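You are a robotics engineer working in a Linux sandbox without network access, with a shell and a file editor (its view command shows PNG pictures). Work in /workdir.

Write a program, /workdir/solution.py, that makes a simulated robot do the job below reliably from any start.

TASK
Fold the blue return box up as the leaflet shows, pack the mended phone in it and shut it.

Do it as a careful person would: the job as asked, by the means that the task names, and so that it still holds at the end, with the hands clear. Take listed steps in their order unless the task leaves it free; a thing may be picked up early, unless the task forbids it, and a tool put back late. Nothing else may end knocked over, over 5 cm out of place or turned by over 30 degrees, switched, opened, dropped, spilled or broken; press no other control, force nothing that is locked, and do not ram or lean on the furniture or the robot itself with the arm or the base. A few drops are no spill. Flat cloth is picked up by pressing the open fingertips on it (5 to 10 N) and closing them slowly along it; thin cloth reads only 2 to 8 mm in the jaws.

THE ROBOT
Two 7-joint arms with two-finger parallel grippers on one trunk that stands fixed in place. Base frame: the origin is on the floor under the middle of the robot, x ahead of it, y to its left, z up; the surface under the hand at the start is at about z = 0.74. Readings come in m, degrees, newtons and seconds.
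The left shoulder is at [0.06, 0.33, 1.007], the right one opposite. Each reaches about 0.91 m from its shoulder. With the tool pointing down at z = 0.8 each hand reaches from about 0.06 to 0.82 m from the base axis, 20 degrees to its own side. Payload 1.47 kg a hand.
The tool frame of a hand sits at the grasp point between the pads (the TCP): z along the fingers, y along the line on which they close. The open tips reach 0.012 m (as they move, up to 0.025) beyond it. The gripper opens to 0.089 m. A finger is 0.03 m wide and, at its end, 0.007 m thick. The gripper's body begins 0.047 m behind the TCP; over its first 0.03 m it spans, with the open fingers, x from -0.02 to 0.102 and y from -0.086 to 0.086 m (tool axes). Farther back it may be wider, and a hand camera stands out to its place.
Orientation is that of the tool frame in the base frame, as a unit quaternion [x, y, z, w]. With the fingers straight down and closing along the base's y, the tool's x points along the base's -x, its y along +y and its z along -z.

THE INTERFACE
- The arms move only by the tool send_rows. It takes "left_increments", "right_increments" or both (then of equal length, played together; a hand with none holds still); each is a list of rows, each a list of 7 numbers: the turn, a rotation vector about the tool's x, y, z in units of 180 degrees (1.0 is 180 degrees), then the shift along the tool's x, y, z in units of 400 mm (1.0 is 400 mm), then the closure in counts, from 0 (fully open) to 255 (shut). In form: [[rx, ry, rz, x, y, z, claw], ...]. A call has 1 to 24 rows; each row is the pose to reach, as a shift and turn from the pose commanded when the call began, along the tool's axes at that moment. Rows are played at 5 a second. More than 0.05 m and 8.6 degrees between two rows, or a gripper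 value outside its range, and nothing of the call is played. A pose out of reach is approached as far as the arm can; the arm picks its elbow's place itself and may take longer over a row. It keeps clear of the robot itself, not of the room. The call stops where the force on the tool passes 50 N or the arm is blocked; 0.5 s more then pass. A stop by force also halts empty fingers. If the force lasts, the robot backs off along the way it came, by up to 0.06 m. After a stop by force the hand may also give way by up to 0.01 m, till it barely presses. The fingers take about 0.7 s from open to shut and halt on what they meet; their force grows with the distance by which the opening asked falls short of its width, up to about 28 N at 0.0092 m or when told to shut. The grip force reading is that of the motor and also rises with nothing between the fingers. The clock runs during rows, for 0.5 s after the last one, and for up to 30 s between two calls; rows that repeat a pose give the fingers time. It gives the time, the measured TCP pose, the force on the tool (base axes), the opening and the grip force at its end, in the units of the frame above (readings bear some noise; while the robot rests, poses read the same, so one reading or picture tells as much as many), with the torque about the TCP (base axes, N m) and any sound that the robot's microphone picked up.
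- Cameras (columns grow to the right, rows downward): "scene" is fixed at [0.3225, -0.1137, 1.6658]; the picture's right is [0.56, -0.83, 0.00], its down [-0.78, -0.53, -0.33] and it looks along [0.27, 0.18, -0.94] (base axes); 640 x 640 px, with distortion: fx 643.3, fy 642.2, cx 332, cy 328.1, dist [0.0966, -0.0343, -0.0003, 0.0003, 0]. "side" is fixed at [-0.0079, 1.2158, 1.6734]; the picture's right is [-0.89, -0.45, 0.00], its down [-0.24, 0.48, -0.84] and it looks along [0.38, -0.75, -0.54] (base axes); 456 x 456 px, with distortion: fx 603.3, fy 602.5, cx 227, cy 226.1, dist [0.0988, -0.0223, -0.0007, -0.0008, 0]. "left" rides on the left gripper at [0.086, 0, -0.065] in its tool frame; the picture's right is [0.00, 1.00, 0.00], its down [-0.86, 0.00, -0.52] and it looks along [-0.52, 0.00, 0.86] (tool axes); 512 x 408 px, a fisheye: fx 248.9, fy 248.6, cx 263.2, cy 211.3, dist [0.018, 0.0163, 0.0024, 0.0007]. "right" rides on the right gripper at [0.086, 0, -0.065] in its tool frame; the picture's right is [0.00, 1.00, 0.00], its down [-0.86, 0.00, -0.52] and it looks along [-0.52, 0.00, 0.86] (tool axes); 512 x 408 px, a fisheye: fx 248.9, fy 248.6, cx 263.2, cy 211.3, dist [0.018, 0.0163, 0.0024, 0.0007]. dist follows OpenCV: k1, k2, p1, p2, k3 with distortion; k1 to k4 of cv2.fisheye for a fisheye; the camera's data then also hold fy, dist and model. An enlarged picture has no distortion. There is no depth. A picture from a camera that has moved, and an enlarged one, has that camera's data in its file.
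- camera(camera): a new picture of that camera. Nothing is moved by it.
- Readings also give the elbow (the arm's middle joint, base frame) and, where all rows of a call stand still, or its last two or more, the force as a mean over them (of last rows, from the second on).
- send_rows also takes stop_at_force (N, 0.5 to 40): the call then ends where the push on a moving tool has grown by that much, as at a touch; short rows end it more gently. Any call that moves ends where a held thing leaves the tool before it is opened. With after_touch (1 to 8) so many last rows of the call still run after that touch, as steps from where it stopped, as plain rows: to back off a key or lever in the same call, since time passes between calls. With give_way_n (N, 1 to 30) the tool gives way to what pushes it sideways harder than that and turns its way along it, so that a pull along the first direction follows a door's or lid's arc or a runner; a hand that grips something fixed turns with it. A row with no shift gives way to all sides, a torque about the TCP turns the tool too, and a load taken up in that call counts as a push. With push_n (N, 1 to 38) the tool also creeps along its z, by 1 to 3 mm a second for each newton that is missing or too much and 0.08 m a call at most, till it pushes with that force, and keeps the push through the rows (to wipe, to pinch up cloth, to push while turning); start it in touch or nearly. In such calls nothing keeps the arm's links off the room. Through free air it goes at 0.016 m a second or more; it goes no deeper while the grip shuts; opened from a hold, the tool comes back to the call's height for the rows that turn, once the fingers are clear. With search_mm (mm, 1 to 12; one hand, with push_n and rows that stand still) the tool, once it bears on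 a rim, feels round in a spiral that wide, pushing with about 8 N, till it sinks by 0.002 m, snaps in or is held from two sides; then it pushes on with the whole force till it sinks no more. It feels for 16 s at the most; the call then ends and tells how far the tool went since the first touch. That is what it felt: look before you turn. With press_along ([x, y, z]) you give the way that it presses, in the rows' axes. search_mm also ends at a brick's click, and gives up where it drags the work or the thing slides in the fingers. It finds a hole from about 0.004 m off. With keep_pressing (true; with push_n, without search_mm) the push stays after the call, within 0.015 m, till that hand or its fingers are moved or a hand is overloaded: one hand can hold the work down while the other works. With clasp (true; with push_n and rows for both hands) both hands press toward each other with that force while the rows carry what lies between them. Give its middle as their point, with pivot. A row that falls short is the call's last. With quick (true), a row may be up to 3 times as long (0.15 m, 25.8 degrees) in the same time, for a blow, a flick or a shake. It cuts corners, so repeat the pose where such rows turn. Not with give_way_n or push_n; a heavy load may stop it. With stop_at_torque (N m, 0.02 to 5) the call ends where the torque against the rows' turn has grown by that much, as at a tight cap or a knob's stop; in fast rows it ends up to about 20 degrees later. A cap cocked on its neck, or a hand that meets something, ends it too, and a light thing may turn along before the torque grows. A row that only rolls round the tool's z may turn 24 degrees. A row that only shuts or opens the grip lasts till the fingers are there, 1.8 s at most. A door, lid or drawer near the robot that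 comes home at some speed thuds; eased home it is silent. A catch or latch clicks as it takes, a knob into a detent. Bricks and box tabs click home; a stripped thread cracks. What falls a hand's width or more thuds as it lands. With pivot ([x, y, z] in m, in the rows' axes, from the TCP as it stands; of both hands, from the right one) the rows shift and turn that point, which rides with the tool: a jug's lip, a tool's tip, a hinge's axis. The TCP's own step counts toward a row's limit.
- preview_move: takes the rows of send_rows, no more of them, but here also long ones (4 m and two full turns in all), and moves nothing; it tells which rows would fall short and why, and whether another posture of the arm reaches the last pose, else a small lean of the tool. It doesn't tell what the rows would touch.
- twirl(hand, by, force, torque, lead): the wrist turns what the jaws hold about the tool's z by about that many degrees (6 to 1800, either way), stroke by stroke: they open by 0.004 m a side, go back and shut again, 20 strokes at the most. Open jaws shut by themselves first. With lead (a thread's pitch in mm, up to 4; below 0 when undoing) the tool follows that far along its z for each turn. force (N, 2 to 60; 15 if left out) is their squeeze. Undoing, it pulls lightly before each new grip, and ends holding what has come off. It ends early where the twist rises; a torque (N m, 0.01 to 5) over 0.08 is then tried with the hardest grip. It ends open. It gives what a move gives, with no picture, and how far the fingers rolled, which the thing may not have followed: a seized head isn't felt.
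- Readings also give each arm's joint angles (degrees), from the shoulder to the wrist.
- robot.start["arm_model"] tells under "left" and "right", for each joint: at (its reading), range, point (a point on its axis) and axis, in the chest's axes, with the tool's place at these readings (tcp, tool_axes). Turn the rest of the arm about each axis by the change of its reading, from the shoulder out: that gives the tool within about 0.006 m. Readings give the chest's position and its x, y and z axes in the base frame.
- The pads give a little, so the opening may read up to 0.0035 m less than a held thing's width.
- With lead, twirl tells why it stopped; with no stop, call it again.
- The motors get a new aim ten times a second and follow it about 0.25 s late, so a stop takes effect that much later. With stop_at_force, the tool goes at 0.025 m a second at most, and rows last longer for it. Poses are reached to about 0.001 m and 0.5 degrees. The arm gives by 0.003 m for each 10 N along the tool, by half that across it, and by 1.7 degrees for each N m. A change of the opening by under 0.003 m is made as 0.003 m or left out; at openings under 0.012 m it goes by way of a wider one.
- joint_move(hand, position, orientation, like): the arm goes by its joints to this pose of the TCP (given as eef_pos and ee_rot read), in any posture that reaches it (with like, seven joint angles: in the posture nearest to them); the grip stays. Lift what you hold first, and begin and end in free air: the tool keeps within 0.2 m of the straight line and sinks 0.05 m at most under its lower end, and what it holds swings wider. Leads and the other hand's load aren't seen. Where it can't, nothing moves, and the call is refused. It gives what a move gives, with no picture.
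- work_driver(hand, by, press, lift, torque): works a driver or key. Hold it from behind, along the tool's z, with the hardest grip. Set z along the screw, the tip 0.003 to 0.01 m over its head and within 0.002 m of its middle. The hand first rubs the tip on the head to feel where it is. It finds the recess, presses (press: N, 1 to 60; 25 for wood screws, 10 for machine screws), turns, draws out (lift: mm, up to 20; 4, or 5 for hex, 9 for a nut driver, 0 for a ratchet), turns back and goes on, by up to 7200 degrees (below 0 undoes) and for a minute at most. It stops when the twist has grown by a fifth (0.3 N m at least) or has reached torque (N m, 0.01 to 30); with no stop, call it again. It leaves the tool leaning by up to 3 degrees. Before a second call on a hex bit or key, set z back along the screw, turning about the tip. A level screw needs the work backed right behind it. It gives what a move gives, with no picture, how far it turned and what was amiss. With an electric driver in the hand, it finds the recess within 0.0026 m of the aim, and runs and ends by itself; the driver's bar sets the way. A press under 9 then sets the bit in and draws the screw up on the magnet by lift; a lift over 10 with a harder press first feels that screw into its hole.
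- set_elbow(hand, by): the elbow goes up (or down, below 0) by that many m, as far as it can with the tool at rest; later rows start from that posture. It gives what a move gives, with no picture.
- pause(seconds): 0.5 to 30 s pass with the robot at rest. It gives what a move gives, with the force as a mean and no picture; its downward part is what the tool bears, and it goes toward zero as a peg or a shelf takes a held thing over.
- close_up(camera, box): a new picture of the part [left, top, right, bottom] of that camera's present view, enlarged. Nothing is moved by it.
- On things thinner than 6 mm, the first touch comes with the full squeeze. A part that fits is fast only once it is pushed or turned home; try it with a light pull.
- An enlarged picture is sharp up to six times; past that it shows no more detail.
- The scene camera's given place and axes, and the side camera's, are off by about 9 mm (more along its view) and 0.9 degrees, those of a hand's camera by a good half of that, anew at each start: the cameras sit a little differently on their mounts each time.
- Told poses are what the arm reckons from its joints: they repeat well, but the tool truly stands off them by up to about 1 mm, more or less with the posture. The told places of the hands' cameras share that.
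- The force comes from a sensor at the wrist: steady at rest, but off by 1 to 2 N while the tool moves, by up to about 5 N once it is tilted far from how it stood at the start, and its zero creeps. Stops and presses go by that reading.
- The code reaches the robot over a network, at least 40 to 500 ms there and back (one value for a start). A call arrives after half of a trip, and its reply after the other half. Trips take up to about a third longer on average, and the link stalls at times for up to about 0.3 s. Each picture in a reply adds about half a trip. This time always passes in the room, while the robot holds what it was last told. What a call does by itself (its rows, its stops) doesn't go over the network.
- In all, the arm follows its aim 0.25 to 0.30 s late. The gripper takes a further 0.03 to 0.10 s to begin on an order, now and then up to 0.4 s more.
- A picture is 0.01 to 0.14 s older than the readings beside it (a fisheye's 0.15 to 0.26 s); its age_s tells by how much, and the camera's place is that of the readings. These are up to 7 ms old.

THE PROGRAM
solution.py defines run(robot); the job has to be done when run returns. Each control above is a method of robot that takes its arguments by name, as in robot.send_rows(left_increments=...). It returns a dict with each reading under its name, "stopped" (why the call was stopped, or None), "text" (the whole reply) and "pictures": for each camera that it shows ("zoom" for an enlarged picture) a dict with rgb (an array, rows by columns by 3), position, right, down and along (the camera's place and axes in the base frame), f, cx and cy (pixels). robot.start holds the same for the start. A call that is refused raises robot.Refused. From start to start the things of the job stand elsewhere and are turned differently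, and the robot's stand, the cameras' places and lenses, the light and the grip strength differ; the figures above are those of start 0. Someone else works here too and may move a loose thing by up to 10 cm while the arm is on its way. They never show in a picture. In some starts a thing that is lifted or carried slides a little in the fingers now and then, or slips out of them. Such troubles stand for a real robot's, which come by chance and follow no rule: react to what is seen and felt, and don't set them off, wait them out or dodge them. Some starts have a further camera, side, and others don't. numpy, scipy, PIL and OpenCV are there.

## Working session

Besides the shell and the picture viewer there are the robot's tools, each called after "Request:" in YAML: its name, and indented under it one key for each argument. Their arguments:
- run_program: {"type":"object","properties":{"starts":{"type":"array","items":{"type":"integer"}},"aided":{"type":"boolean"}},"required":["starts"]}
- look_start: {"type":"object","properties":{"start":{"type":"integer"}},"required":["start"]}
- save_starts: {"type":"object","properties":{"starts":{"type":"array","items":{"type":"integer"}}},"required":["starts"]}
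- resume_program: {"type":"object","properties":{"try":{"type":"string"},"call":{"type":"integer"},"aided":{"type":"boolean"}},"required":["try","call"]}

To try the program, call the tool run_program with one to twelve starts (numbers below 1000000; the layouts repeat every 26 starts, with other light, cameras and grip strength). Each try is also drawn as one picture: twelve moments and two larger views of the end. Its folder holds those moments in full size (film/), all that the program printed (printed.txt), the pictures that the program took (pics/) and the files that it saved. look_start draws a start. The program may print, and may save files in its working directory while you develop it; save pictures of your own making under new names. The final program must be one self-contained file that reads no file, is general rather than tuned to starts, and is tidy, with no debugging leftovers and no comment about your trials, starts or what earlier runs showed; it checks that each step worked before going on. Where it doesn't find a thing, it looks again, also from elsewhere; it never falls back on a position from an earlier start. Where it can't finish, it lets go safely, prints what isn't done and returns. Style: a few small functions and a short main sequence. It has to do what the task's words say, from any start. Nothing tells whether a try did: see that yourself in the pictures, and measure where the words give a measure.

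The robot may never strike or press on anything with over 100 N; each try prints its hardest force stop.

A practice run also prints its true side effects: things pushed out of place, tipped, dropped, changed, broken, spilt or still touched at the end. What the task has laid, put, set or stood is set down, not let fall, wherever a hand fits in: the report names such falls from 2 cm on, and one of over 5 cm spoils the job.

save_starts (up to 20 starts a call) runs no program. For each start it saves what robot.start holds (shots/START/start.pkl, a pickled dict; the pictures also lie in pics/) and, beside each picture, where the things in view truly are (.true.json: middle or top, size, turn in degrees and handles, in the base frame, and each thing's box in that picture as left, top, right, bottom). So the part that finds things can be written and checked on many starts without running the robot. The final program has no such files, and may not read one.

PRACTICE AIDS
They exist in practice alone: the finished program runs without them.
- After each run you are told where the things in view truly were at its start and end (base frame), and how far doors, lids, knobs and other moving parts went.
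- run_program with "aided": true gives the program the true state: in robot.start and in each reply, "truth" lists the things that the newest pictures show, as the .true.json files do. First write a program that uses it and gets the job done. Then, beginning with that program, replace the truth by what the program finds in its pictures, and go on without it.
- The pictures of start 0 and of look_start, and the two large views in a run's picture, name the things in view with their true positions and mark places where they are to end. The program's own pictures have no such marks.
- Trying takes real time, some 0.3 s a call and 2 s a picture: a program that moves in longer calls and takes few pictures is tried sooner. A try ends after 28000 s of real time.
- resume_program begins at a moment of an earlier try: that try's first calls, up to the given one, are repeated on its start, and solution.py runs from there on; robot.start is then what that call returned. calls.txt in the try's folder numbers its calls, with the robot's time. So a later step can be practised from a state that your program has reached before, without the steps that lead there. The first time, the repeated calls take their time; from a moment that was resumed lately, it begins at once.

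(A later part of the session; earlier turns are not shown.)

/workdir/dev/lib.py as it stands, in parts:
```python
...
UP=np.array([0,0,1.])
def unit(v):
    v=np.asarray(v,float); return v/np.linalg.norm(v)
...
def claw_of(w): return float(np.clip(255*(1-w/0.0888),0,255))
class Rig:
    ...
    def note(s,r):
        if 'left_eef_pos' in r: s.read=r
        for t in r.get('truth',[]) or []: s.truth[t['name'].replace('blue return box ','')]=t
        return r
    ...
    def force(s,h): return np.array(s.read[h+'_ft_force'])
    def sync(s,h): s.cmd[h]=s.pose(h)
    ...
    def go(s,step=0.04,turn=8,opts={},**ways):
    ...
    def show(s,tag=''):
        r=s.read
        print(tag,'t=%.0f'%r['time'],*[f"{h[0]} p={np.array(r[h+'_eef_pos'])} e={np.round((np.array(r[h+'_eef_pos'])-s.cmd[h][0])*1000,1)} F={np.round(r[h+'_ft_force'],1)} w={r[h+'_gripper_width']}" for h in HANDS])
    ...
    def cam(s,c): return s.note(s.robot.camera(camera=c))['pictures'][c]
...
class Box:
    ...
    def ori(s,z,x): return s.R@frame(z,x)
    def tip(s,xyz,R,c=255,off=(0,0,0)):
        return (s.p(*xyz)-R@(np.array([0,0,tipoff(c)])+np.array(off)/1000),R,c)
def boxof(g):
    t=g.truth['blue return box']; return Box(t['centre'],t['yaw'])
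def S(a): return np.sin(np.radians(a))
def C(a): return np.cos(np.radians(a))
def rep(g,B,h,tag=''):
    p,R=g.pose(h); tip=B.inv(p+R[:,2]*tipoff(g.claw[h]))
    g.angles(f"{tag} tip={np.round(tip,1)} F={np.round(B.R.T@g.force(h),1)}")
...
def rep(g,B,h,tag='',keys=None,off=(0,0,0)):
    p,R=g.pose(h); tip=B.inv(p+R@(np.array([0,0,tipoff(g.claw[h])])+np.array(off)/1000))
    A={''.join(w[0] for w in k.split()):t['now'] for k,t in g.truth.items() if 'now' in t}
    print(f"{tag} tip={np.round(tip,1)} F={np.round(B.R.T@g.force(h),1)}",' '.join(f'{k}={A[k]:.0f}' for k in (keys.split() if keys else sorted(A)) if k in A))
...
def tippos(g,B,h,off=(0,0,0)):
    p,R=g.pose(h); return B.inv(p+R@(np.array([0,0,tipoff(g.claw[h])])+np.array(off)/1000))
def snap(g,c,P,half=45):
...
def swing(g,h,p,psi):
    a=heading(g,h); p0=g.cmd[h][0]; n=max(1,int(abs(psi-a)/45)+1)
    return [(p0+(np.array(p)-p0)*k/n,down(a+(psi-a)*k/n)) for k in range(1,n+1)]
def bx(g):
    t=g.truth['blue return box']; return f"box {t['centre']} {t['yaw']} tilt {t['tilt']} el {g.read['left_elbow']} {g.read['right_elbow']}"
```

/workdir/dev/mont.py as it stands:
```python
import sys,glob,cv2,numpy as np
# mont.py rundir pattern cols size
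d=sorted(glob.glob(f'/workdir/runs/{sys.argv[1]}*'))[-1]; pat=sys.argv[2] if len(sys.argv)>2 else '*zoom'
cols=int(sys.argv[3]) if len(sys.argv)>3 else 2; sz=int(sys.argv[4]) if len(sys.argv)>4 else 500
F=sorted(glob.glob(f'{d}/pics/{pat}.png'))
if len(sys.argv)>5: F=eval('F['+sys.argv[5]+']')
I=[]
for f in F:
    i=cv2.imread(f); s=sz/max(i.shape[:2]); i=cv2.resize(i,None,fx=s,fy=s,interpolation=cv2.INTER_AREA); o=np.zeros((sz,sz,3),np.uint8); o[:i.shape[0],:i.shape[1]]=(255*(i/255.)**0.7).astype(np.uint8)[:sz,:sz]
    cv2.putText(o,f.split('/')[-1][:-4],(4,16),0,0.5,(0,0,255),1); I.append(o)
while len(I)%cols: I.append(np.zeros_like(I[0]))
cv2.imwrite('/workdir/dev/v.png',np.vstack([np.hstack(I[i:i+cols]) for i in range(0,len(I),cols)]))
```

Request:
run_program:
  starts: [6]
  aided: true

```text
start 6: the program ran to its end; ended at 112 s after 37 calls; force stops 0; side effects: return box is still touched; return box back is still touched; picture: runs/012_start6/film.png
truly, at the start (base frame, m): blue return box middle [0.458, 0.104, 0.741], turned -96.0 degrees; mended phone middle [0.56, -0.242, 0.748], turned 41.0 degrees; blue return box inside top [0.462, 0.104, 0.743], turned -96.0 degrees; blue return box left inner wall middle [0.475, 0.28, 0.741], turned to 0.0 degrees (shut 90.0, open 0.0); blue return box left wall top middle [0.473, 0.253, 0.741], turned to 0.0 degrees (shut 90.0, open 0.0); blue return box left outer wall middle [0.47, 0.226, 0.741], turned to 0.0 degrees (shut 90.0, open 0.0); blue return box left back ear middle [0.548, 0.215, 0.741], turned to 0.0 degrees (shut 90.0, open 0.0); blue return box right inner wall middle [0.44, -0.072, 0.741], turned to 0.0 degrees (shut 90.0, open 0.0); blue return box left front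 ear middle [0.391, 0.231, 0.741], turned to -0.0 degrees (shut 90.0, open 0.0); blue return box left lid wing middle [0.629, 0.192, 0.741], turned to 0.0 degrees (shut 90.0, open 0.0); blue return box right wall top middle [0.443, -0.045, 0.741], turned to 0.0 degrees (shut 90.0, open 0.0); blue return box right outer wall middle [0.445, -0.018, 0.741], turned to 0.0 degrees (shut 90.0, open 0.0); blue return box back wall middle [0.538, 0.096, 0.741], turned to -0.0 degrees (shut 90.0, open 0.0); blue return box right front ear middle [0.367, -0.007, 0.741], turned to -0.0 degrees (shut 90.0, open 0.0); blue return box right back ear middle [0.525, -0.022, 0.741], turned to 0.0 degrees (shut 90.0, open 0.0); blue return box front wall middle [0.378, 0.112, 0.741], turned to 0.0 degrees (shut 90.0, open 0.0)
truly, at the end (base frame, m): blue return box middle [0.464, 0.102, 0.742], turned -94.0 degrees; mended phone middle [0.56, -0.242, 0.748], turned 41.0 degrees; blue return box inside top [0.468, 0.102, 0.743], turned -94.0 degrees; blue return box left back ear middle [0.551, 0.216, 0.742], turned to 0.1 degrees (shut 90.0, open 0.0); blue return box front wall middle [0.384, 0.107, 0.742], turned to 0.8 degrees (shut 90.0, open 0.0); blue return box left outer wall middle [0.472, 0.224, 0.742], turned to 0.1 degrees (shut 90.0, open 0.0); blue return box right front ear middle [0.378, -0.012, 0.742], turned to -0.0 degrees (shut 90.0, open 0.0); blue return box back wall middle [0.545, 0.097, 0.741], turned to -0.0 degrees (shut 90.0, open 0.0); blue return box left wall top middle [0.473, 0.252, 0.742], turned to -0.0 degrees (shut 90.0, open 0.0); blue return box left inner wall middle [0.475, 0.278, 0.742], turned to -0.0 degrees (shut 90.0, open 0.0); blue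 return box left lid wing middle [0.632, 0.196, 0.742], turned to 0.1 degrees (shut 90.0, open 0.0); blue return box right outer wall middle [0.457, -0.02, 0.742], turned to -0.0 degrees (shut 90.0, open 0.0); blue return box left front ear middle [0.393, 0.226, 0.742], turned to 0.0 degrees (shut 90.0, open 0.0); blue return box lid middle [0.623, 0.092, 0.741], turned to 0.0 degrees (shut 90.0, open 0.0); blue return box right wall top middle [0.455, -0.048, 0.742], turned to -0.0 degrees (shut 90.0, open 0.0); blue return box right inner wall middle [0.453, -0.074, 0.742], turned to -0.0 degrees (shut 90.0, open 0.0)
truly, parts that move: blue return box left inner wall turns from 90 (shut) to 0 (open) degrees: 0 at the start, 0 to 0 on the way, -0 at the end; blue return box left wall top turns from 90 (shut) to 0 (open) degrees: 0 at the start, 0 to 0 on the way, -0 at the end; blue return box left outer wall turns from 90 (shut) to 0 (open) degrees: 0 at the start, 0 to 0.1 on the way, 0.1 at the end; blue return box left back ear turns from 90 (shut) to 0 (open) degrees: 0 at the start, 0 to 0.1 on the way, 0.1 at the end; blue return box right inner wall turns from 90 (shut) to 0 (open) degrees: 0 at the start, 0 to 0 on the way, -0 at the end; blue return box left front ear turns from 90 (shut) to 0 (open) degrees: -0 at the start, -0 to -0 on the way, 0 at the end; blue return box left lid wing turns from 90 (shut) to 0 (open) degrees: 0 at the start, 0 to 0.1 on the way, 0.1 at the end; blue return box right wall top turns from 90 (shut) to 0 (open) degrees: 0 at the start, 0 to 0 on the way, -0 at the end
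hold tip=[-74.4  51.1   4.9] F=[-0.6 -5.6 18.2] fw=0 rfe=-0 lfe=0
edge105 tip=[  49.7 -105.     1.2] F=[0.4 1.1 1.9] fw=0 rfe=-0 lfe=0
edge103.5 tip=[  49.6 -104.4    1.3] F=[0.7 0.3 3.3] fw=0 rfe=-0 lfe=0
edge102.0 tip=[  49.7 -104.2    1.3] F=[ 1.4 -1.4  4.2] fw=0 rfe=-0 lfe=0
edge100.5 tip=[  49.6 -103.5    1.1] F=[ 1.3 -2.   4.4] fw=0 rfe=-0 lfe=0
edge99.0 tip=[  49.3 -102.3    1.2] F=[ 0.5 -3.   4.1] fw=-0 rfe=-0 lfe=0
edge97.5 tip=[  49.1 -101.6    1.3] F=[ 0.8 -3.6  4.6] fw=-0 rfe=-0 lfe=0
edge96.0 tip=[  49.2 -100.2    1.2] F=[ 1.4 -4.5  4.8] fw=-0 rfe=-0 lfe=0
edge94.5 tip=[ 49.  -98.4   0.9] F=[ 1.  -4.1  4.8] fw=-0 rfe=0 lfe=0
lift tip=[ 49.2 -92.7   6.1] F=[ 0.2  0.3 -0.1] fw=1 rfe=0 lfe=0
lift tip=[ 49.2 -90.5  13.1] F=[-0.2  0.5  0. ] fw=1 rfe=0 lfe=0
lift tip=[ 49.7 -86.7  21.5] F=[-0.2  0.4  0. ] fw=1 rfe=0 lfe=0
box [0.465, 0.102, 0.742] -94.0 tilt 0 el [0.2361, 0.392, 1.2389] [0.168, -0.2199, 1.262]
free tip=[  48.7 -110.2    1.2] F=[-0.2  0.2  0.5] fw=1 rfe=0 lfe=0
under tip=[ 49.  -80.3  24.2] F=[ 0.1  0.2 -0.6] fw=1 rfe=0 lfe=0
box [0.464, 0.102, 0.742] -94.0 tilt 0 el [0.2361, 0.392, 1.2389] [0.1689, -0.2199, 1.261]
x58 tip=[ 49.5 -58.2  29.1] F=[ 0.  -0.1 -0.1] fw=1 rfe=0 lfe=0
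  back tip=[ 49.6 -89.8  14. ] F=[ 0.3  0.2 -0.1] fw=1 rfe=0 lfe=0
x58 tip=[ 49.8 -58.6  29. ] F=[-0.   0.3 -0.2] fw=1 rfe=-0 lfe=0
  back tip=[ 49.4 -89.7  14.3] F=[-0.1  0.2 -0.2] fw=1 rfe=-0 lfe=0
x35 tip=[ 49.8 -35.4  24. ] F=[ 0.4  0.1 -0.1] fw=1 rfe=-0 lfe=0
  back tip=[ 49.3 -90.2  13.8] F=[ 0.  -0.1  0.2] fw=1 rfe=-0 lfe=0
x25 tip=[ 48.9 -25.1  11.4] F=[-0.3  0.2 -0.2] fw=1 rfe=-0 lfe=0
  back tip=[ 48.7 -90.3  14.1] F=[-0.4  0.5  0.2] fw=1 rfe=-0 lfe=0
x22 tip=[ 49.7 -22.3   7.5] F=[-0.2  0.2 -0.2] fw=1 rfe=-0 lfe=0
  back tip=[ 49.6 -89.8  14.1] F=[-0.2 -0.1 -0.3] fw=1 rfe=-0 lfe=0
x22 tip=[ 49.1 -22.1   4.2] F=[-0.3  0.1  0.1] fw=1 rfe=-0 lfe=0
  back tip=[ 49.  -90.3  14.2] F=[-0.1 -0.1 -0.1] fw=1 rfe=-0 lfe=0
x22 tip=[ 49.7 -22.4   4.4] F=[ 0.  -0.1  0.2] fw=1 rfe=-0 lfe=0
  back tip=[ 49.2 -90.3  14.2] F=[ 0.  -0.3 -0.1] fw=1 rfe=-0 lfe=0
box [0.464, 0.102, 0.742] -94.0 tilt 0 el [0.2361, 0.392, 1.2389] [0.167, -0.215, 1.26]
```

```bash
cd /workdir; cat >> dev/lib.py <<'E'
def still(g,h):
    g.go(**{h:[g.cmd[h]]*3}); return g.force(h)
def trim(g,h,want,f0,n=5,tol=0.8,k=0.0005,log=False):
    for i in range(n):
        e=g.force(h)-f0-want
        if log: print('   trim',np.round(g.force(h)-f0,1))
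        if np.linalg.norm(e)<tol: break
        p,R=g.cmd[h]; d=e*k*np.array([1,1,0.7]); q=(p+d,R)
        g.go(**{h:[q,q,q]})
def hold(g,B,h,xy,R,c=255,F=20,lat=(0,0),z0=15):
    g.go(**{h:[B.tip((*xy,z0),R,c)]}); f0=g.force(h)
    g.go(step=0.003,**{h:[B.tip((*xy,-4),R,c)]},opts=dict(stop_at_force=2))
    p,R=g.cmd[h]; out=unit((p-[0.06,0.33 if h=='left' else -0.33,0])*[1,1,0])
    g.go(step=0.003,**{h:[(p-UP*F*0.0005-out*F*0.00025,R)]})
    trim(g,h,B.R@np.array([*lat,F]),f0,tol=1.5,log=True)
    return f0
E
cat > dev/e4.py <<'E'
def run(robot):
    g=Rig(robot); B=boxof(g); K='fw rfe lfe'
    g.go(left=swing(g,'left',B.p(-120,50,150),84),right=swing(g,'right',B.p(100,-60,150),-96))
    RL=B.ori([S(10),0,-C(10)],[-1,0,0])
    hold(g,B,'left',(-75,50),RL,c=claw_of(0.07),F=22,lat=(0,2)); rep(g,B,'left','hold',K); print(bx(g),g.read['left_torque'])
    w=75; c=claw_of(w/1000); RR=B.ori([0,S(6),-C(6)],[1,0,0]); off=(0,w/2,0)
    T=lambda y,z:B.tip((50,-y,z),RR,c,off)
    g.go(right=[T(110,60)]); g.go(right=[T(110,10)]); f0=still(g,'right')
    g.go(step=0.003,right=[T(110,-4)],opts=dict(stop_at_force=2))
    z0=tippos(g,B,'right',off)[2]
    y=106
    while y>94:
        g.go(step=0.002,right=[T(y,z0)]*3); rep(g,B,'right',f'edge{y} {z0:.1f}',K,off)
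        F=B.R.T@(g.force('right')-f0)
        if -F[1]>3.5+F[2]: break
        y-=1.5; z0+=np.clip((F[2]-0.5)*0.4,-0.3,1)
    print('holder',B.R.T@g.force('left'))
    y1=-tippos(g,B,'right',off)[1]
    for A in (10,20,35):
        g.go(step=0.003,right=[T(y-48*(1-C(a)),z0+48*S(a)) for a in (A-5,A)]); rep(g,B,'right',f'lift',K,off)
    print(bx(g))
    g.go(step=0.005,right=[T(110,25),T(110,2)]); rep(g,B,'right',f'free',K,off)
    if g.truth['front wall']['now']<3: return
    g.go(step=0.004,right=[T(102,2),T(97,12),T(90,20),T(80,25)]); rep(g,B,'right',f'under',K,off);print(bx(g))
    for x,z,t in ((58,30,0),(58,30,20),(35,25,0),(25,12,0),(22,8,0),(22,5,0),(22,5,10)):
        g.go(step=0.004,right=[T(58,30),T(x,z)]); 
        if t: g.note(robot.pause(seconds=t))
        rep(g,B,'right',f'x{x}',K,off)
        g.go(step=0.008,right=[T(58,30),T(90,15)]); rep(g,B,'right',f'  back',K,off)
    print(bx(g))
E
cat dev/lib.py dev/e4.py > solution.py
```

```text
(no output)
```

Request:
run_program:
  starts: [6]
  aided: true

```text
start 6: the program ran to its end; ended at 45 s after 26 calls; force stops 0; side effects: return box is still touched; picture: runs/013_start6/film.png
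truly, at the start (base frame, m): blue return box middle [0.458, 0.104, 0.741], turned -96.0 degrees; mended phone middle [0.56, -0.242, 0.748], turned 41.0 degrees; blue return box inside top [0.462, 0.104, 0.743], turned -96.0 degrees; blue return box left inner wall middle [0.475, 0.28, 0.741], turned to 0.0 degrees (shut 90.0, open 0.0); blue return box left wall top middle [0.473, 0.253, 0.741], turned to 0.0 degrees (shut 90.0, open 0.0); blue return box left outer wall middle [0.47, 0.226, 0.741], turned to 0.0 degrees (shut 90.0, open 0.0); blue return box left back ear middle [0.548, 0.215, 0.741], turned to 0.0 degrees (shut 90.0, open 0.0); blue return box right inner wall middle [0.44, -0.072, 0.741], turned to 0.0 degrees (shut 90.0, open 0.0); blue return box left front ear middle [0.391, 0.231, 0.741], turned to -0.0 degrees (shut 90.0, open 0.0); blue return box left lid wing middle [0.629, 0.192, 0.741], turned to 0.0 degrees (shut 90.0, open 0.0); blue return box right wall top middle [0.443, -0.045, 0.741], turned to 0.0 degrees (shut 90.0, open 0.0); blue return box right outer wall middle [0.445, -0.018, 0.741], turned to 0.0 degrees (shut 90.0, open 0.0); blue return box back wall middle [0.538, 0.096, 0.741], turned to -0.0 degrees (shut 90.0, open 0.0); blue return box right front ear middle [0.367, -0.007, 0.741], turned to -0.0 degrees (shut 90.0, open 0.0); blue return box right back ear middle [0.525, -0.022, 0.741], turned to 0.0 degrees (shut 90.0, open 0.0); blue return box front wall middle [0.378, 0.112, 0.741], turned to 0.0 degrees (shut 90.0, open 0.0)
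truly, at the end (base frame, m): blue return box middle [0.465, 0.104, 0.741], turned -94.0 degrees; mended phone middle [0.56, -0.242, 0.748], turned 41.0 degrees; blue return box inside top [0.469, 0.103, 0.743], turned -94.0 degrees; blue return box front wall middle [0.385, 0.109, 0.742], turned to 0.1 degrees (shut 90.0, open 0.0); blue return box left back ear middle [0.551, 0.218, 0.742], turned to 0.1 degrees (shut 90.0, open 0.0); blue return box left outer wall middle [0.473, 0.226, 0.742], turned to 0.0 degrees (shut 90.0, open 0.0); blue return box right front ear middle [0.378, -0.01, 0.742], turned to 0.0 degrees (shut 90.0, open 0.0); blue return box back wall middle [0.545, 0.099, 0.741], turned to 0.0 degrees (shut 90.0, open 0.0); blue return box left wall top middle [0.474, 0.253, 0.742], turned to -0.0 degrees (shut 90.0, open 0.0); blue return box left inner wall middle [0.476, 0.28, 0.742], turned to -0.0 degrees (shut 90.0, open 0.0); blue return box right outer wall middle [0.457, -0.019, 0.742], turned to 0.0 degrees (shut 90.0, open 0.0); blue return box left lid wing middle [0.632, 0.197, 0.742], turned to 0.1 degrees (shut 90.0, open 0.0); blue return box left front ear middle [0.393, 0.228, 0.742], turned to 0.0 degrees (shut 90.0, open 0.0); blue return box right wall top middle [0.455, -0.046, 0.742], turned to -0.0 degrees (shut 90.0, open 0.0); blue return box lid middle [0.624, 0.094, 0.742], turned to -0.0 degrees (shut 90.0, open 0.0); blue return box right inner wall middle [0.454, -0.073, 0.742], turned to -0.0 degrees (shut 90.0, open 0.0)
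truly, parts that move: blue return box left inner wall turns from 90 (shut) to 0 (open) degrees: 0 at the start, 0 to 0 on the way, -0 at the end; blue return box left wall top turns from 90 (shut) to 0 (open) degrees: 0 at the start, 0 to 0 on the way, -0 at the end; blue return box left outer wall turns from 90 (shut) to 0 (open) degrees: 0 at the start, 0 to 0 on the way, 0 at the end; blue return box left back ear turns from 90 (shut) to 0 (open) degrees: 0 at the start, 0 to 0.1 on the way, 0.1 at the end; blue return box right inner wall turns from 90 (shut) to 0 (open) degrees: 0 at the start, 0 to 0 on the way, -0 at the end; blue return box left front ear turns from 90 (shut) to 0 (open) degrees: -0 at the start, -0 to -0 on the way, 0 at the end; blue return box left lid wing turns from 90 (shut) to 0 (open) degrees: 0 at the start, 0 to 0.1 on the way, 0.1 at the end; blue return box right wall top turns from 90 (shut) to 0 (open) degrees: 0 at the start, 0 to 0 on the way, -0 at the end
   trim [-1.5 -0.8 19.2]
   trim [-0.8 -1.3 19.8]
   trim [ 0.2  0.4 20.2]
   trim [-0.5  0.5 21.9]
   trim [ 1.4 -1.2 21. ]
hold tip=[-74.6  46.8   4.1] F=[-0.3  1.5 21.9] fw=0 rfe=-0 lfe=0
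box [0.458, 0.104, 0.742] -96.0 tilt 0 el [0.2319, 0.3909, 1.242] [0.1231, -0.2739, 1.2931] [0.24, -0.19, 0.01]
edge106 1.0 tip=[  49.6 -106.1    1.1] F=[-0.   0.3 -0.1] fw=0 rfe=0 lfe=0
edge104.5 0.7 tip=[  50.  -104.7    0.9] F=[-0.6  0.1  0.6] fw=0 rfe=0 lfe=0
edge103.0 0.8 tip=[  49.9 -102.9    0.7] F=[-0.3  0.3 -0.3] fw=0 rfe=0 lfe=0
edge101.5 0.5 tip=[  49.5 -102.6    0.8] F=[ 0.2 -1.9  1. ] fw=0 rfe=0 lfe=0
edge100.0 0.7 tip=[  49.6 -100.8    0.7] F=[ 0.6 -2.1  2. ] fw=0 rfe=0 lfe=0
edge98.5 1.3 tip=[ 50.6 -99.1   0.8] F=[ 1.  -1.4  0.5] fw=0 rfe=0 lfe=0
edge97.0 1.3 tip=[ 50.4 -97.3   1.1] F=[ 0.4 -0.9  0. ] fw=0 rfe=0 lfe=0
edge95.5 1.1 tip=[ 50.1 -95.7   1. ] F=[ 0.8 -0.7 -0.6] fw=0 rfe=0 lfe=0
holder [-0.6439 -0.5704  4.3   ]
lift tip=[ 49.8 -93.    9. ] F=[ 0.   0.  -0.4] fw=0 rfe=0 lfe=0
lift tip=[ 49.8 -90.8  17.1] F=[-0.2  0.5 -0.4] fw=0 rfe=0 lfe=0
lift tip=[ 50.  -85.1  28. ] F=[-0.3  0.3 -0.2] fw=0 rfe=0 lfe=0
box [0.465, 0.104, 0.741] -94.0 tilt 0 el [0.231, 0.3901, 1.2429] [0.1769, -0.2179, 1.2571]
free tip=[  49.6 -109.8    1.5] F=[ 0.1 -0.1 -0.1] fw=0 rfe=0 lfe=0
```

```bash
cd /workdir; cat >> dev/lib.py <<'E'
def hold(g,B,h,xy,R,c=255,F=20,z0=8):
    g.go(**{h:[B.tip((*xy,z0+10),R,c)]}); g.go(step=0.01,**{h:[B.tip((*xy,z0),R,c)]})
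    r=g.go(**{h:[g.cmd[h]]*4},opts=dict(push_n=F,keep_pressing=True,press_along=(R.T@-UP).tolist()))
    g.sync(h); return r
def release(g,h,dz=0.03):
    p,R=g.cmd[h]; g.go(step=0.015,**{h:[(p+UP*dz,R)]}); g.sync(h)
E
python3 - <<'E'
s=open('/workdir/dev/e4.py').read()
s=s.replace("hold(g,B,'left',(-75,50),RL,c=claw_of(0.07),F=22,lat=(0,2));","r=hold(g,B,'left',(-75,50),RL,c=claw_of(0.07),F=22); print(r['text'][-400:]);")
s=s.replace("    y=106\n","    y=106; print('holder',B.R.T@g.force('left'))\n")
open('/workdir/dev/e4.py','w').write(s)
E
cat dev/lib.py dev/e4.py > solution.py
```

```text
(no output)
```

Request:
run_program:
  starts: [6]
  aided: true

```text
start 6: the program ran to its end; ended at 37 s after 20 calls; force stops 0; side effects: return box is still touched; return box back is still touched; picture: runs/014_start6/film.png
truly, at the start (base frame, m): blue return box middle [0.458, 0.104, 0.741], turned -96.0 degrees; mended phone middle [0.56, -0.242, 0.748], turned 41.0 degrees; blue return box inside top [0.462, 0.104, 0.743], turned -96.0 degrees; blue return box left inner wall middle [0.475, 0.28, 0.741], turned to 0.0 degrees (shut 90.0, open 0.0); blue return box left wall top middle [0.473, 0.253, 0.741], turned to 0.0 degrees (shut 90.0, open 0.0); blue return box left outer wall middle [0.47, 0.226, 0.741], turned to 0.0 degrees (shut 90.0, open 0.0); blue return box left back ear middle [0.548, 0.215, 0.741], turned to 0.0 degrees (shut 90.0, open 0.0); blue return box right inner wall middle [0.44, -0.072, 0.741], turned to 0.0 degrees (shut 90.0, open 0.0); blue return box left front ear middle [0.391, 0.231, 0.741], turned to -0.0 degrees (shut 90.0, open 0.0); blue return box left lid wing middle [0.629, 0.192, 0.741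], turned to 0.0 degrees (shut 90.0, open 0.0); blue return box right wall top middle [0.443, -0.045, 0.741], turned to 0.0 degrees (shut 90.0, open 0.0); blue return box right outer wall middle [0.445, -0.018, 0.741], turned to 0.0 degrees (shut 90.0, open 0.0); blue return box back wall middle [0.538, 0.096, 0.741], turned to -0.0 degrees (shut 90.0, open 0.0); blue return box right front ear middle [0.367, -0.007, 0.741], turned to -0.0 degrees (shut 90.0, open 0.0); blue return box right back ear middle [0.525, -0.022, 0.741], turned to 0.0 degrees (shut 90.0, open 0.0); blue return box front wall middle [0.378, 0.112, 0.741], turned to 0.0 degrees (shut 90.0, open 0.0)
truly, at the end (base frame, m): blue return box middle [0.461, 0.103, 0.741], turned -95.0 degrees; mended phone middle [0.56, -0.242, 0.748], turned 41.0 degrees; blue return box inside top [0.465, 0.103, 0.743], turned -95.0 degrees; blue return box front wall middle [0.381, 0.111, 0.742], turned to 0.6 degrees (shut 90.0, open 0.0); blue return box left back ear middle [0.551, 0.215, 0.742], turned to 0.7 degrees (shut 90.0, open 0.0); blue return box left outer wall middle [0.472, 0.225, 0.742], turned to 0.7 degrees (shut 90.0, open 0.0); blue return box right front ear middle [0.372, -0.008, 0.742], turned to -0.0 degrees (shut 90.0, open 0.0); blue return box back wall middle [0.542, 0.096, 0.741], turned to -0.0 degrees (shut 90.0, open 0.0); blue return box left wall top middle [0.475, 0.253, 0.742], turned to -0.0 degrees (shut 90.0, open 0.0); blue return box right outer wall middle [0.45, -0.019, 0.742], turned to 0.0 degrees (shut 90.0, open 0.0); blue return box left inner wall middle [0.477, 0.279, 0.742], turned to -0.0 degrees (shut 90.0, open 0.0); blue return box left lid wing middle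 [0.631, 0.193, 0.742], turned to 0.6 degrees (shut 90.0, open 0.0); blue return box right wall top middle [0.448, -0.046, 0.742], turned to -0.0 degrees (shut 90.0, open 0.0); blue return box lid middle [0.62, 0.089, 0.741], turned to 0.0 degrees (shut 90.0, open 0.0); blue return box left front ear middle [0.393, 0.23, 0.742], turned to 0.2 degrees (shut 90.0, open 0.0); blue return box right inner wall middle [0.445, -0.073, 0.742], turned to -0.0 degrees (shut 90.0, open 0.0)
truly, parts that move: blue return box left inner wall turns from 90 (shut) to 0 (open) degrees: 0 at the start, 0 to 0 on the way, -0 at the end; blue return box left wall top turns from 90 (shut) to 0 (open) degrees: 0 at the start, 0 to 0 on the way, -0 at the end; blue return box left outer wall turns from 90 (shut) to 0 (open) degrees: 0 at the start, 0 to 0.7 on the way, 0.7 at the end; blue return box left back ear turns from 90 (shut) to 0 (open) degrees: 0 at the start, 0 to 0.7 on the way, 0.7 at the end; blue return box right inner wall turns from 90 (shut) to 0 (open) degrees: 0 at the start, 0 to 0 on the way, -0 at the end; blue return box left front ear turns from 90 (shut) to 0 (open) degrees: -0 at the start, -0 to 0.2 on the way, 0.2 at the end; blue return box left lid wing turns from 90 (shut) to 0 (open) degrees: 0 at the start, 0 to 0.6 on the way, 0.6 at the end; blue return box right wall top turns from 90 (shut) to 0 (open) degrees: 0 at the start, 0 to 0 on the way, -0 at the end
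force: [-0.05, -0.02, -0.17]
right_torque: [-0.01, 0.01, 0.0]
right_gripper_width: 0.0887
right_finger_force: 0.0
right_joint angles: [33.6, 6.3, 12.8, 123.0, -1.8, 51.1, 143.2]
right_elbow: [0.1231, -0.2739, 1.2931]
left joints allow a turn about the tool's z of: [320.0, -120.0]
chest position: [-0.0005, -0.0002, 1.007]
chest axes: [[1.0, 0.0, 0.0006], [0.0, 1.0, 0.0001], [-0.0006, -0.0001, 1.0]]
hold tip=[-74.6  50.9   4.7] F=[-1.5 -7.6 23.5] fw=0 rfe=-0 lfe=0
box [0.458, 0.104, 0.741] -96.0 tilt 0 el [0.2371, 0.3909, 1.2379] [0.1231, -0.2739, 1.2931] [0.27, 0.54, 0.09]
holder [-2.77   -7.1286 22.9   ]
edge106 1.0 tip=[  49.5 -106.2    1.6] F=[ 0.5 -0.   0.1] fw=0 rfe=-0 lfe=0
edge104.5 0.9 tip=[  50.3 -104.5    1.1] F=[0.2 0.5 0.6] fw=0 rfe=-0 lfe=0
edge103.0 1.0 tip=[  50.1 -103.2    0.9] F=[ 0.1 -0.6  1.8] fw=0 rfe=-0 lfe=0
edge101.5 1.5 tip=[  50.5 -102.3    0.9] F=[ 0.8 -1.9  0.5] fw=0 rfe=-0 lfe=0
edge100.0 1.6 tip=[  50.7 -101.3    1.1] F=[ 1.1 -3.   1. ] fw=-0 rfe=-0 lfe=0
edge98.5 1.8 tip=[  50.9 -100.8    1.1] F=[ 1.8 -3.5  0.4] fw=0 rfe=-0 lfe=0
edge97.0 1.8 tip=[  51.1 -100.     1. ] F=[ 2.1 -4.2  0.4] fw=0 rfe=-0 lfe=0
holder [-0.9166 -3.7162 22.1   ]
lift tip=[ 50.  -96.4   9.3] F=[ 0.1  0.5 -0.1] fw=1 rfe=-0 lfe=0
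lift tip=[ 50.4 -94.4  17.8] F=[ 0.2  0.  -0.3] fw=1 rfe=-0 lfe=0
lift tip=[ 50.3 -88.7  28.9] F=[ 0.  -0.1  0. ] fw=1 rfe=-0 lfe=0
box [0.461, 0.103, 0.741] -95.0 tilt 0 el [0.2379, 0.3911, 1.2369] [0.176, -0.2199, 1.2579]
free tip=[  49.8 -110.3    1.2] F=[-0.   0.2 -0.4] fw=1 rfe=-0 lfe=0
```

```bash
cd /workdir; python3 - <<'E'
s=open('/workdir/dev/e4.py').read()
s=s.replace(" print(r['text'][-400:]);","")
s=s.replace("""    for A in (10,20,35):
        g.go(step=0.003,right=[T(y-48*(1-C(a)),z0+48*S(a)) for a in (A-5,A)]); rep(g,B,'right',f'lift',K,off)
""","""    snap(g,'right',B.p(50,-102,0))
    for a in (1,2,3,4,6,8,10):
        g.go(step=0.003,right=[T(y-48*(1-C(a)),z0+48*S(a))]*3); rep(g,B,'right',f'lift {a} cmd {y-48*(1-C(a)):.1f} {z0+48*S(a):.1f}',K,off)
        if a in (2,4,6): snap(g,'right',B.p(50,-102,0))
""")
open('/workdir/dev/e4.py','w').write(s)
E
cat dev/lib.py dev/e4.py > solution.py
```

```text
(no output)
```

Request:
run_program:
  starts: [6]
  aided: true

```text
start 6: the program ran to its end; ended at 38 s after 27 calls; force stops 0; side effects: return box is still touched; return box back is still touched; picture: runs/015_start6/film.png
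truly, at the start (base frame, m): blue return box middle [0.458, 0.104, 0.741], turned -96.0 degrees; mended phone middle [0.56, -0.242, 0.748], turned 41.0 degrees; blue return box inside top [0.462, 0.104, 0.743], turned -96.0 degrees; blue return box left inner wall middle [0.475, 0.28, 0.741], turned to 0.0 degrees (shut 90.0, open 0.0); blue return box left wall top middle [0.473, 0.253, 0.741], turned to 0.0 degrees (shut 90.0, open 0.0); blue return box left outer wall middle [0.47, 0.226, 0.741], turned to 0.0 degrees (shut 90.0, open 0.0); blue return box left back ear middle [0.548, 0.215, 0.741], turned to 0.0 degrees (shut 90.0, open 0.0); blue return box right inner wall middle [0.44, -0.072, 0.741], turned to 0.0 degrees (shut 90.0, open 0.0); blue return box left front ear middle [0.391, 0.231, 0.741], turned to -0.0 degrees (shut 90.0, open 0.0); blue return box left lid wing middle [0.629, 0.192, 0.741], turned to 0.0 degrees (shut 90.0, open 0.0); blue return box right wall top middle [0.443, -0.045, 0.741], turned to 0.0 degrees (shut 90.0, open 0.0); blue return box right outer wall middle [0.445, -0.018, 0.741], turned to 0.0 degrees (shut 90.0, open 0.0); blue return box back wall middle [0.538, 0.096, 0.741], turned to -0.0 degrees (shut 90.0, open 0.0); blue return box right front ear middle [0.367, -0.007, 0.741], turned to -0.0 degrees (shut 90.0, open 0.0); blue return box right back ear middle [0.525, -0.022, 0.741], turned to 0.0 degrees (shut 90.0, open 0.0); blue return box front wall middle [0.378, 0.112, 0.741], turned to 0.0 degrees (shut 90.0, open 0.0)
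truly, at the end (base frame, m): blue return box middle [0.46, 0.103, 0.741], turned -95.0 degrees; mended phone middle [0.56, -0.242, 0.748], turned 41.0 degrees; blue return box inside top [0.464, 0.103, 0.743], turned -95.0 degrees; blue return box front wall middle [0.38, 0.11, 0.742], turned to 0.8 degrees (shut 90.0, open 0.0); blue return box left back ear middle [0.55, 0.215, 0.742], turned to 0.5 degrees (shut 90.0, open 0.0); blue return box left outer wall middle [0.471, 0.225, 0.742], turned to 0.5 degrees (shut 90.0, open 0.0); blue return box right front ear middle [0.371, -0.009, 0.742], turned to -0.0 degrees (shut 90.0, open 0.0); blue return box back wall middle [0.541, 0.096, 0.741], turned to -0.0 degrees (shut 90.0, open 0.0); blue return box left wall top middle [0.474, 0.253, 0.742], turned to -0.0 degrees (shut 90.0, open 0.0); blue return box right outer wall middle [0.449, -0.019, 0.742], turned to -0.0 degrees (shut 90.0, open 0.0); blue return box left inner wall middle [0.476, 0.279, 0.742], turned to -0.0 degrees (shut 90.0, open 0.0); blue return box left lid wing middle [0.63, 0.193, 0.742], turned to 0.4 degrees (shut 90.0, open 0.0); blue return box right wall top middle [0.447, -0.046, 0.742], turned to -0.0 degrees (shut 90.0, open 0.0); blue return box lid middle [0.619, 0.089, 0.741], turned to 0.0 degrees (shut 90.0, open 0.0); blue return box left front ear middle [0.392, 0.229, 0.742], turned to 0.1 degrees (shut 90.0, open 0.0); blue return box right inner wall middle [0.445, -0.073, 0.742], turned to -0.0 degrees (shut 90.0, open 0.0)
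truly, parts that move: blue return box left inner wall turns from 90 (shut) to 0 (open) degrees: 0 at the start, 0 to 0 on the way, -0 at the end; blue return box left wall top turns from 90 (shut) to 0 (open) degrees: 0 at the start, 0 to 0 on the way, -0 at the end; blue return box left outer wall turns from 90 (shut) to 0 (open) degrees: 0 at the start, 0 to 0.5 on the way, 0.5 at the end; blue return box left back ear turns from 90 (shut) to 0 (open) degrees: 0 at the start, 0 to 0.5 on the way, 0.5 at the end; blue return box right inner wall turns from 90 (shut) to 0 (open) degrees: 0 at the start, 0 to 0 on the way, -0 at the end; blue return box left front ear turns from 90 (shut) to 0 (open) degrees: -0 at the start, -0 to 0.1 on the way, 0.1 at the end; blue return box left lid wing turns from 90 (shut) to 0 (open) degrees: 0 at the start, 0 to 0.4 on the way, 0.4 at the end; blue return box right wall top turns from 90 (shut) to 0 (open) degrees: 0 at the start, 0 to 0 on the way, -0 at the end
hold tip=[-75.1  51.6   4.8] F=[-2.  -5.6 22.8] fw=0 rfe=-0 lfe=0
box [0.458, 0.104, 0.741] -96.0 tilt 0 el [0.2381, 0.3929, 1.2369] [0.1231, -0.2739, 1.2931] [0.31, 0.49, 0.01]
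holder [-1.9428 -5.4328 22.6   ]
edge106 0.9 tip=[  50.  -105.8    1.2] F=[0.4 0.  0.2] fw=0 rfe=-0 lfe=0
edge104.5 0.9 tip=[  49.7 -104.8    0.9] F=[0.  0.  0.2] fw=0 rfe=-0 lfe=0
edge103.0 0.9 tip=[  49.4 -103.4    0.7] F=[-0.1 -0.2  1.6] fw=0 rfe=-0 lfe=0
edge101.5 1.5 tip=[  50.4 -101.9    0.9] F=[-0.6 -2.1 -0.3] fw=0 rfe=-0 lfe=0
edge100.0 1.3 tip=[  50.7 -101.3    0.9] F=[ 0.2 -3.   0. ] fw=0 rfe=-0 lfe=0
edge98.5 1.2 tip=[  50.9 -100.6    0.7] F=[ 0.7 -4.2  0.4] fw=0 rfe=-0 lfe=0
holder [-1.3248 -3.6585 21.5   ]
lift 1 cmd 98.5 2.0 tip=[  51.1 -100.4    0.8] F=[ 1.  -3.7 -0.5] fw=0 rfe=-0 lfe=0
lift 2 cmd 98.5 2.9 tip=[  51.  -100.3    1.8] F=[ 1.  -3.3 -1. ] fw=1 rfe=-0 lfe=0
lift 3 cmd 98.4 3.7 tip=[  51.  -100.2    1.8] F=[ 1.1 -3.2 -0.9] fw=1 rfe=-0 lfe=0
lift 4 cmd 98.4 4.6 tip=[  51.3 -100.3    2.7] F=[ 0.5 -3.2 -1.3] fw=2 rfe=-0 lfe=0
lift 6 cmd 98.2 6.2 tip=[  51.2 -100.     4.3] F=[ 0.7 -3.  -1.7] fw=4 rfe=-0 lfe=0
lift 8 cmd 98.0 7.9 tip=[ 49.9 -98.    7.6] F=[0. 0. 0.] fw=1 rfe=-0 lfe=0
lift 10 cmd 97.8 9.5 tip=[ 50.  -97.7   8.9] F=[-0.2  0.3 -0.3] fw=1 rfe=-0 lfe=0
box [0.46, 0.103, 0.741] -95.0 tilt 0 el [0.2381, 0.392, 1.2371] [0.1808, -0.2119, 1.2521]
free tip=[  50.1 -109.7    1.9] F=[-0.2  0.3  0. ] fw=1 rfe=-0 lfe=0
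```

```bash
cd /workdir; python3 dev/mont.py 015 '*zoom' 4 400
```

```text
(no output)
```

View /workdir/dev/v.png

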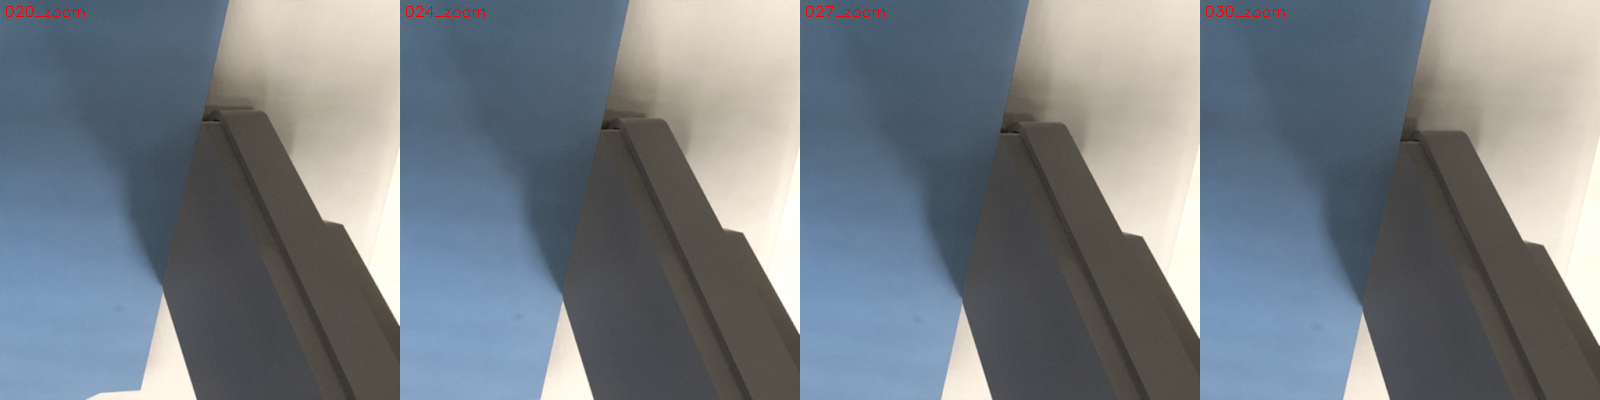

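```bash
cd /workdir; cat >> dev/lib.py <<'E'
def catch_edge(g,B,h,T,off,s0,N,inward,K=None,log=False):
    """T(s,z): pose with pad edge s mm along the outward direction. returns commanded s,z and measured s"""
    g.go(**{h:[T(s0+6,30),T(s0+6,8)]}); f0=still(g,h)
    g.go(step=0.003,**{h:[T(s0+6,-4)]},opts=dict(stop_at_force=2))
    z=tippos(g,B,h,off)[2]; s=s0-1
    for i in range(10):
        g.go(step=0.003,**{h:[T(s,z)]*3})
        F=B.R.T@(g.force(h)-f0); n=-F@inward
        if log: rep(g,B,h,f'edge {s:.1f} {z:.1f}',K,off)
        if n>N-1+0.5*max(F[2],0): break
        s-=np.clip((N-n)*0.7,1,3.5); z+=np.clip((F[2]-0.5)*0.4,-0.3,1)
    return s,z,-tippos(g,B,h,off)@inward,f0
E
cat > dev/e4.py <<'E'
def run(robot):
    g=Rig(robot); B=boxof(g); K='fw rfe lfe'
    g.go(left=swing(g,'left',B.p(-80,90,150),-6),right=swing(g,'right',B.p(100,-100,150),-96))
    RL=B.ori([0,-S(22),-C(22)],[0,1,0])
    hold(g,B,'left',(-5,35),RL,c=claw_of(0.075),F=30,z0=12); rep(g,B,'left','hold',K); print(bx(g),g.read['left_torque'])
    w=36; c=claw_of(w/1000); RR=B.ori([0,S(8),-C(8)],[1,0,0]); off=(0,w/2,0)
    T=lambda y,z:B.tip((30,-y,z),RR,c,off)
    g.go(right=[T(112,60)]); g.show()
    y,z0,y1,f0=catch_edge(g,B,'right',T,off,104,10,np.array([0,1,0]),K,True)
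    print('holder',B.R.T@g.force('left'),bx(g)); g.cam('side')
    for A in (10,20,30):
        g.go(step=0.003,right=[T(y-48*(1-C(a)),z0+48*S(a)) for a in (A-5,A)]); rep(g,B,'right',f'lift {A}',K,off)
    print(bx(g))
    g.go(step=0.005,right=[T(110,25),T(110,2)]); rep(g,B,'right',f'free',K,off)
    if g.truth['front wall']['now']<3: return
    g.go(step=0.004,right=[T(y1,2),T(y1-5,12),T(y1-12,20),T(y1-22,25)]); rep(g,B,'right',f'under',K,off);print(bx(g))
    for x,z,t in ((58,30,0),(58,30,20),(35,25,0),(25,12,0),(22,8,0),(22,5,0),(22,5,10)):
        g.go(step=0.004,right=[T(58,30),T(x,z)]); 
        if t: g.note(robot.pause(seconds=t))
        rep(g,B,'right',f'x{x}',K,off)
        g.go(step=0.008,right=[T(58,30),T(90,15)]); rep(g,B,'right',f'  back',K,off)
    print(bx(g))
E
cat dev/lib.py dev/e4.py > solution.py
```

```text
(no output)
```

Request:
run_program:
  starts: [6]
  aided: true

```text
start 6: the program ran to its end; ended at 41 s after 24 calls; force stops 1, the hardest at 50 N; side effects: return box is still touched; picture: runs/016_start6/film.png
truly, at the start (base frame, m): blue return box middle [0.458, 0.104, 0.741], turned -96.0 degrees; mended phone middle [0.56, -0.242, 0.748], turned 41.0 degrees; blue return box inside top [0.462, 0.104, 0.743], turned -96.0 degrees; blue return box left inner wall middle [0.475, 0.28, 0.741], turned to 0.0 degrees (shut 90.0, open 0.0); blue return box left wall top middle [0.473, 0.253, 0.741], turned to 0.0 degrees (shut 90.0, open 0.0); blue return box left outer wall middle [0.47, 0.226, 0.741], turned to 0.0 degrees (shut 90.0, open 0.0); blue return box left back ear middle [0.548, 0.215, 0.741], turned to 0.0 degrees (shut 90.0, open 0.0); blue return box right inner wall middle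 [0.44, -0.072, 0.741], turned to 0.0 degrees (shut 90.0, open 0.0); blue return box left front ear middle [0.391, 0.231, 0.741], turned to -0.0 degrees (shut 90.0, open 0.0); blue return box left lid wing middle [0.629, 0.192, 0.741], turned to 0.0 degrees (shut 90.0, open 0.0); blue return box right wall top middle [0.443, -0.045, 0.741], turned to 0.0 degrees (shut 90.0, open 0.0); blue return box right outer wall middle [0.445, -0.018, 0.741], turned to 0.0 degrees (shut 90.0, open 0.0); blue return box back wall middle [0.538, 0.096, 0.741], turned to -0.0 degrees (shut 90.0, open 0.0); blue return box right front ear middle [0.367, -0.007, 0.741], turned to -0.0 degrees (shut 90.0, open 0.0); blue return box right back ear middle [0.525, -0.022, 0.741], turned to 0.0 degrees (shut 90.0, open 0.0); blue return box front wall middle [0.378, 0.112, 0.741], turned to 0.0 degrees (shut 90.0, open 0.0)
truly, at the end (base frame, m): blue return box middle [0.482, 0.099, 0.742], turned -96.0 degrees; mended phone middle [0.56, -0.242, 0.748], turned 41.0 degrees; blue return box inside top [0.486, 0.099, 0.743], turned -96.0 degrees; blue return box front wall middle [0.402, 0.108, 0.742], turned to -0.0 degrees (shut 90.0, open 0.0); blue return box back wall middle [0.562, 0.091, 0.741], turned to 0.0 degrees (shut 90.0, open 0.0); blue return box right front ear middle [0.391, -0.011, 0.742], turned to 0.0 degrees (shut 90.0, open 0.0); blue return box left outer wall middle [0.495, 0.221, 0.742], turned to 0.4 degrees (shut 90.0, open 0.0); blue return box left back ear middle [0.573, 0.21, 0.742], turned to 0.0 degrees (shut 90.0, open 0.0); blue return box right outer wall middle [0.469, -0.023, 0.742], turned to 0.0 degrees (shut 90.0, open 0.0); blue return box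 right back ear middle [0.548, -0.028, 0.742], turned to 0.1 degrees (shut 90.0, open 0.0); blue return box lid middle [0.641, 0.082, 0.741], turned to -0.0 degrees (shut 90.0, open 0.0); blue return box left wall top middle [0.498, 0.248, 0.742], turned to -0.0 degrees (shut 90.0, open 0.0); blue return box left front ear middle [0.416, 0.226, 0.742], turned to 0.0 degrees (shut 90.0, open 0.0); blue return box right wall top middle [0.466, -0.05, 0.742], turned to -0.0 degrees (shut 90.0, open 0.0); blue return box left inner wall middle [0.5, 0.275, 0.742], turned to -0.0 degrees (shut 90.0, open 0.0); blue return box left lid wing middle [0.653, 0.186, 0.742], turned to 0.0 degrees (shut 90.0, open 0.0)
truly, parts that move: blue return box left inner wall turns from 90 (shut) to 0 (open) degrees: 0 at the start, 0 to 0 on the way, -0 at the end; blue return box left wall top turns from 90 (shut) to 0 (open) degrees: 0 at the start, 0 to 0 on the way, -0 at the end; blue return box left outer wall turns from 90 (shut) to 0 (open) degrees: 0 at the start, 0 to 0.6 on the way, 0.4 at the end; blue return box left back ear turns from 90 (shut) to 0 (open) degrees: 0 at the start, 0 to 0 on the way, 0 at the end; blue return box right inner wall turns from 90 (shut) to 0 (open) degrees: 0 at the start, 0 to 0 on the way, -0 at the end; blue return box left front ear turns from 90 (shut) to 0 (open) degrees: -0 at the start, -0 to -0 on the way, 0 at the end; blue return box left lid wing turns from 90 (shut) to 0 (open) degrees: 0 at the start, 0 to 0 on the way, 0 at the end; blue return box right wall top turns from 90 (shut) to 0 (open) degrees: 0 at the start, 0 to 0 on the way, -0 at the end
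  stopped: stopped in row 4 (left hand): the force on the tool passed its limit at 50 N (the readings are from after the 
hold tip=[-3.  37.2  8.8] F=[-0.9 -2.1  4.1] fw=0 rfe=-0 lfe=-0
box [0.459, 0.103, 0.742] -96.0 tilt 0 el [0.3, 0.3368, 1.183] [0.1031, -0.2841, 1.2979] [-0.05, -0.06, 0.0]
 t=14 l p=[0.5016 0.1023 0.7645] e=[0.2 0.  0.1] F=[-1.7  0.9  3.2] w=0.0747 r p=[0.3573 0.0845 0.8256] e=[-0.5  0.1 -1. ] F=[0.  0.3 0.3] w=0.0357
edge 103.0 1.0 tip=[  29.7 -102.5    1.2] F=[ 0.2 -0.2  0.2] fw=0 rfe=-0 lfe=-0
edge 99.5 1.0 tip=[ 29.8 -99.3   1.2] F=[-0.2 -0.9  0.1] fw=-0 rfe=0 lfe=0
edge 96.0 0.9 tip=[ 29.4 -96.1   1. ] F=[ 0.3 -0.4  0.2] fw=-0 rfe=0 lfe=0
edge 92.5 0.8 tip=[ 29.5 -92.5   1.1] F=[-0.3 -0.4  0. ] fw=-0 rfe=0 lfe=0
edge 89.0 0.7 tip=[ 30.1 -88.7   1.2] F=[-0.4 -0.3  0.1] fw=-0 rfe=0 lfe=0
edge 85.5 0.6 tip=[ 29.2 -86.1   0.8] F=[-0.2 -2.   2.6] fw=-0 rfe=0 lfe=0
edge 82.0 1.6 tip=[ 30.3 -82.4   1. ] F=[ 0.4 -1.4  0.3] fw=-0 rfe=0 lfe=0
edge 78.5 1.6 tip=[ 29.7 -78.3   2.7] F=[ 0.5 -1.5  2.6] fw=-0 rfe=0 lfe=0
edge 75.0 2.5 tip=[ 29.3 -74.7   3.6] F=[-0.6 -0.8  2.1] fw=-0 rfe=0 lfe=0
edge 71.5 3.2 tip=[ 29.6 -70.9   3.7] F=[ 0.4 -0.9  2. ] fw=-0 rfe=0 lfe=0
holder [-0.1099  0.089   1.1   ] box [0.482, 0.099, 0.742] -96.0 tilt 0 el [0.3, 0.337, 1.1829] [0.196, -0.2102, 1.243]
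lift 10 tip=[ 30.  -66.8  11.4] F=[ 0.1  0.2 -0.5] fw=-0 rfe=0 lfe=0
lift 20 tip=[ 29.3 -64.6  20.1] F=[-0.   0.3 -0.4] fw=-0 rfe=0 lfe=0
lift 30 tip=[ 29.9 -61.2  27.8] F=[ 0.  -0.1 -0.3] fw=-0 rfe=0 lfe=0
box [0.482, 0.099, 0.742] -96.0 tilt 0 el [0.3, 0.337, 1.1829] [0.19, -0.2181, 1.2502]
free tip=[  29.5 -109.6    1.4] F=[0.1 0.1 0.1] fw=-0 rfe=0 lfe=0
```

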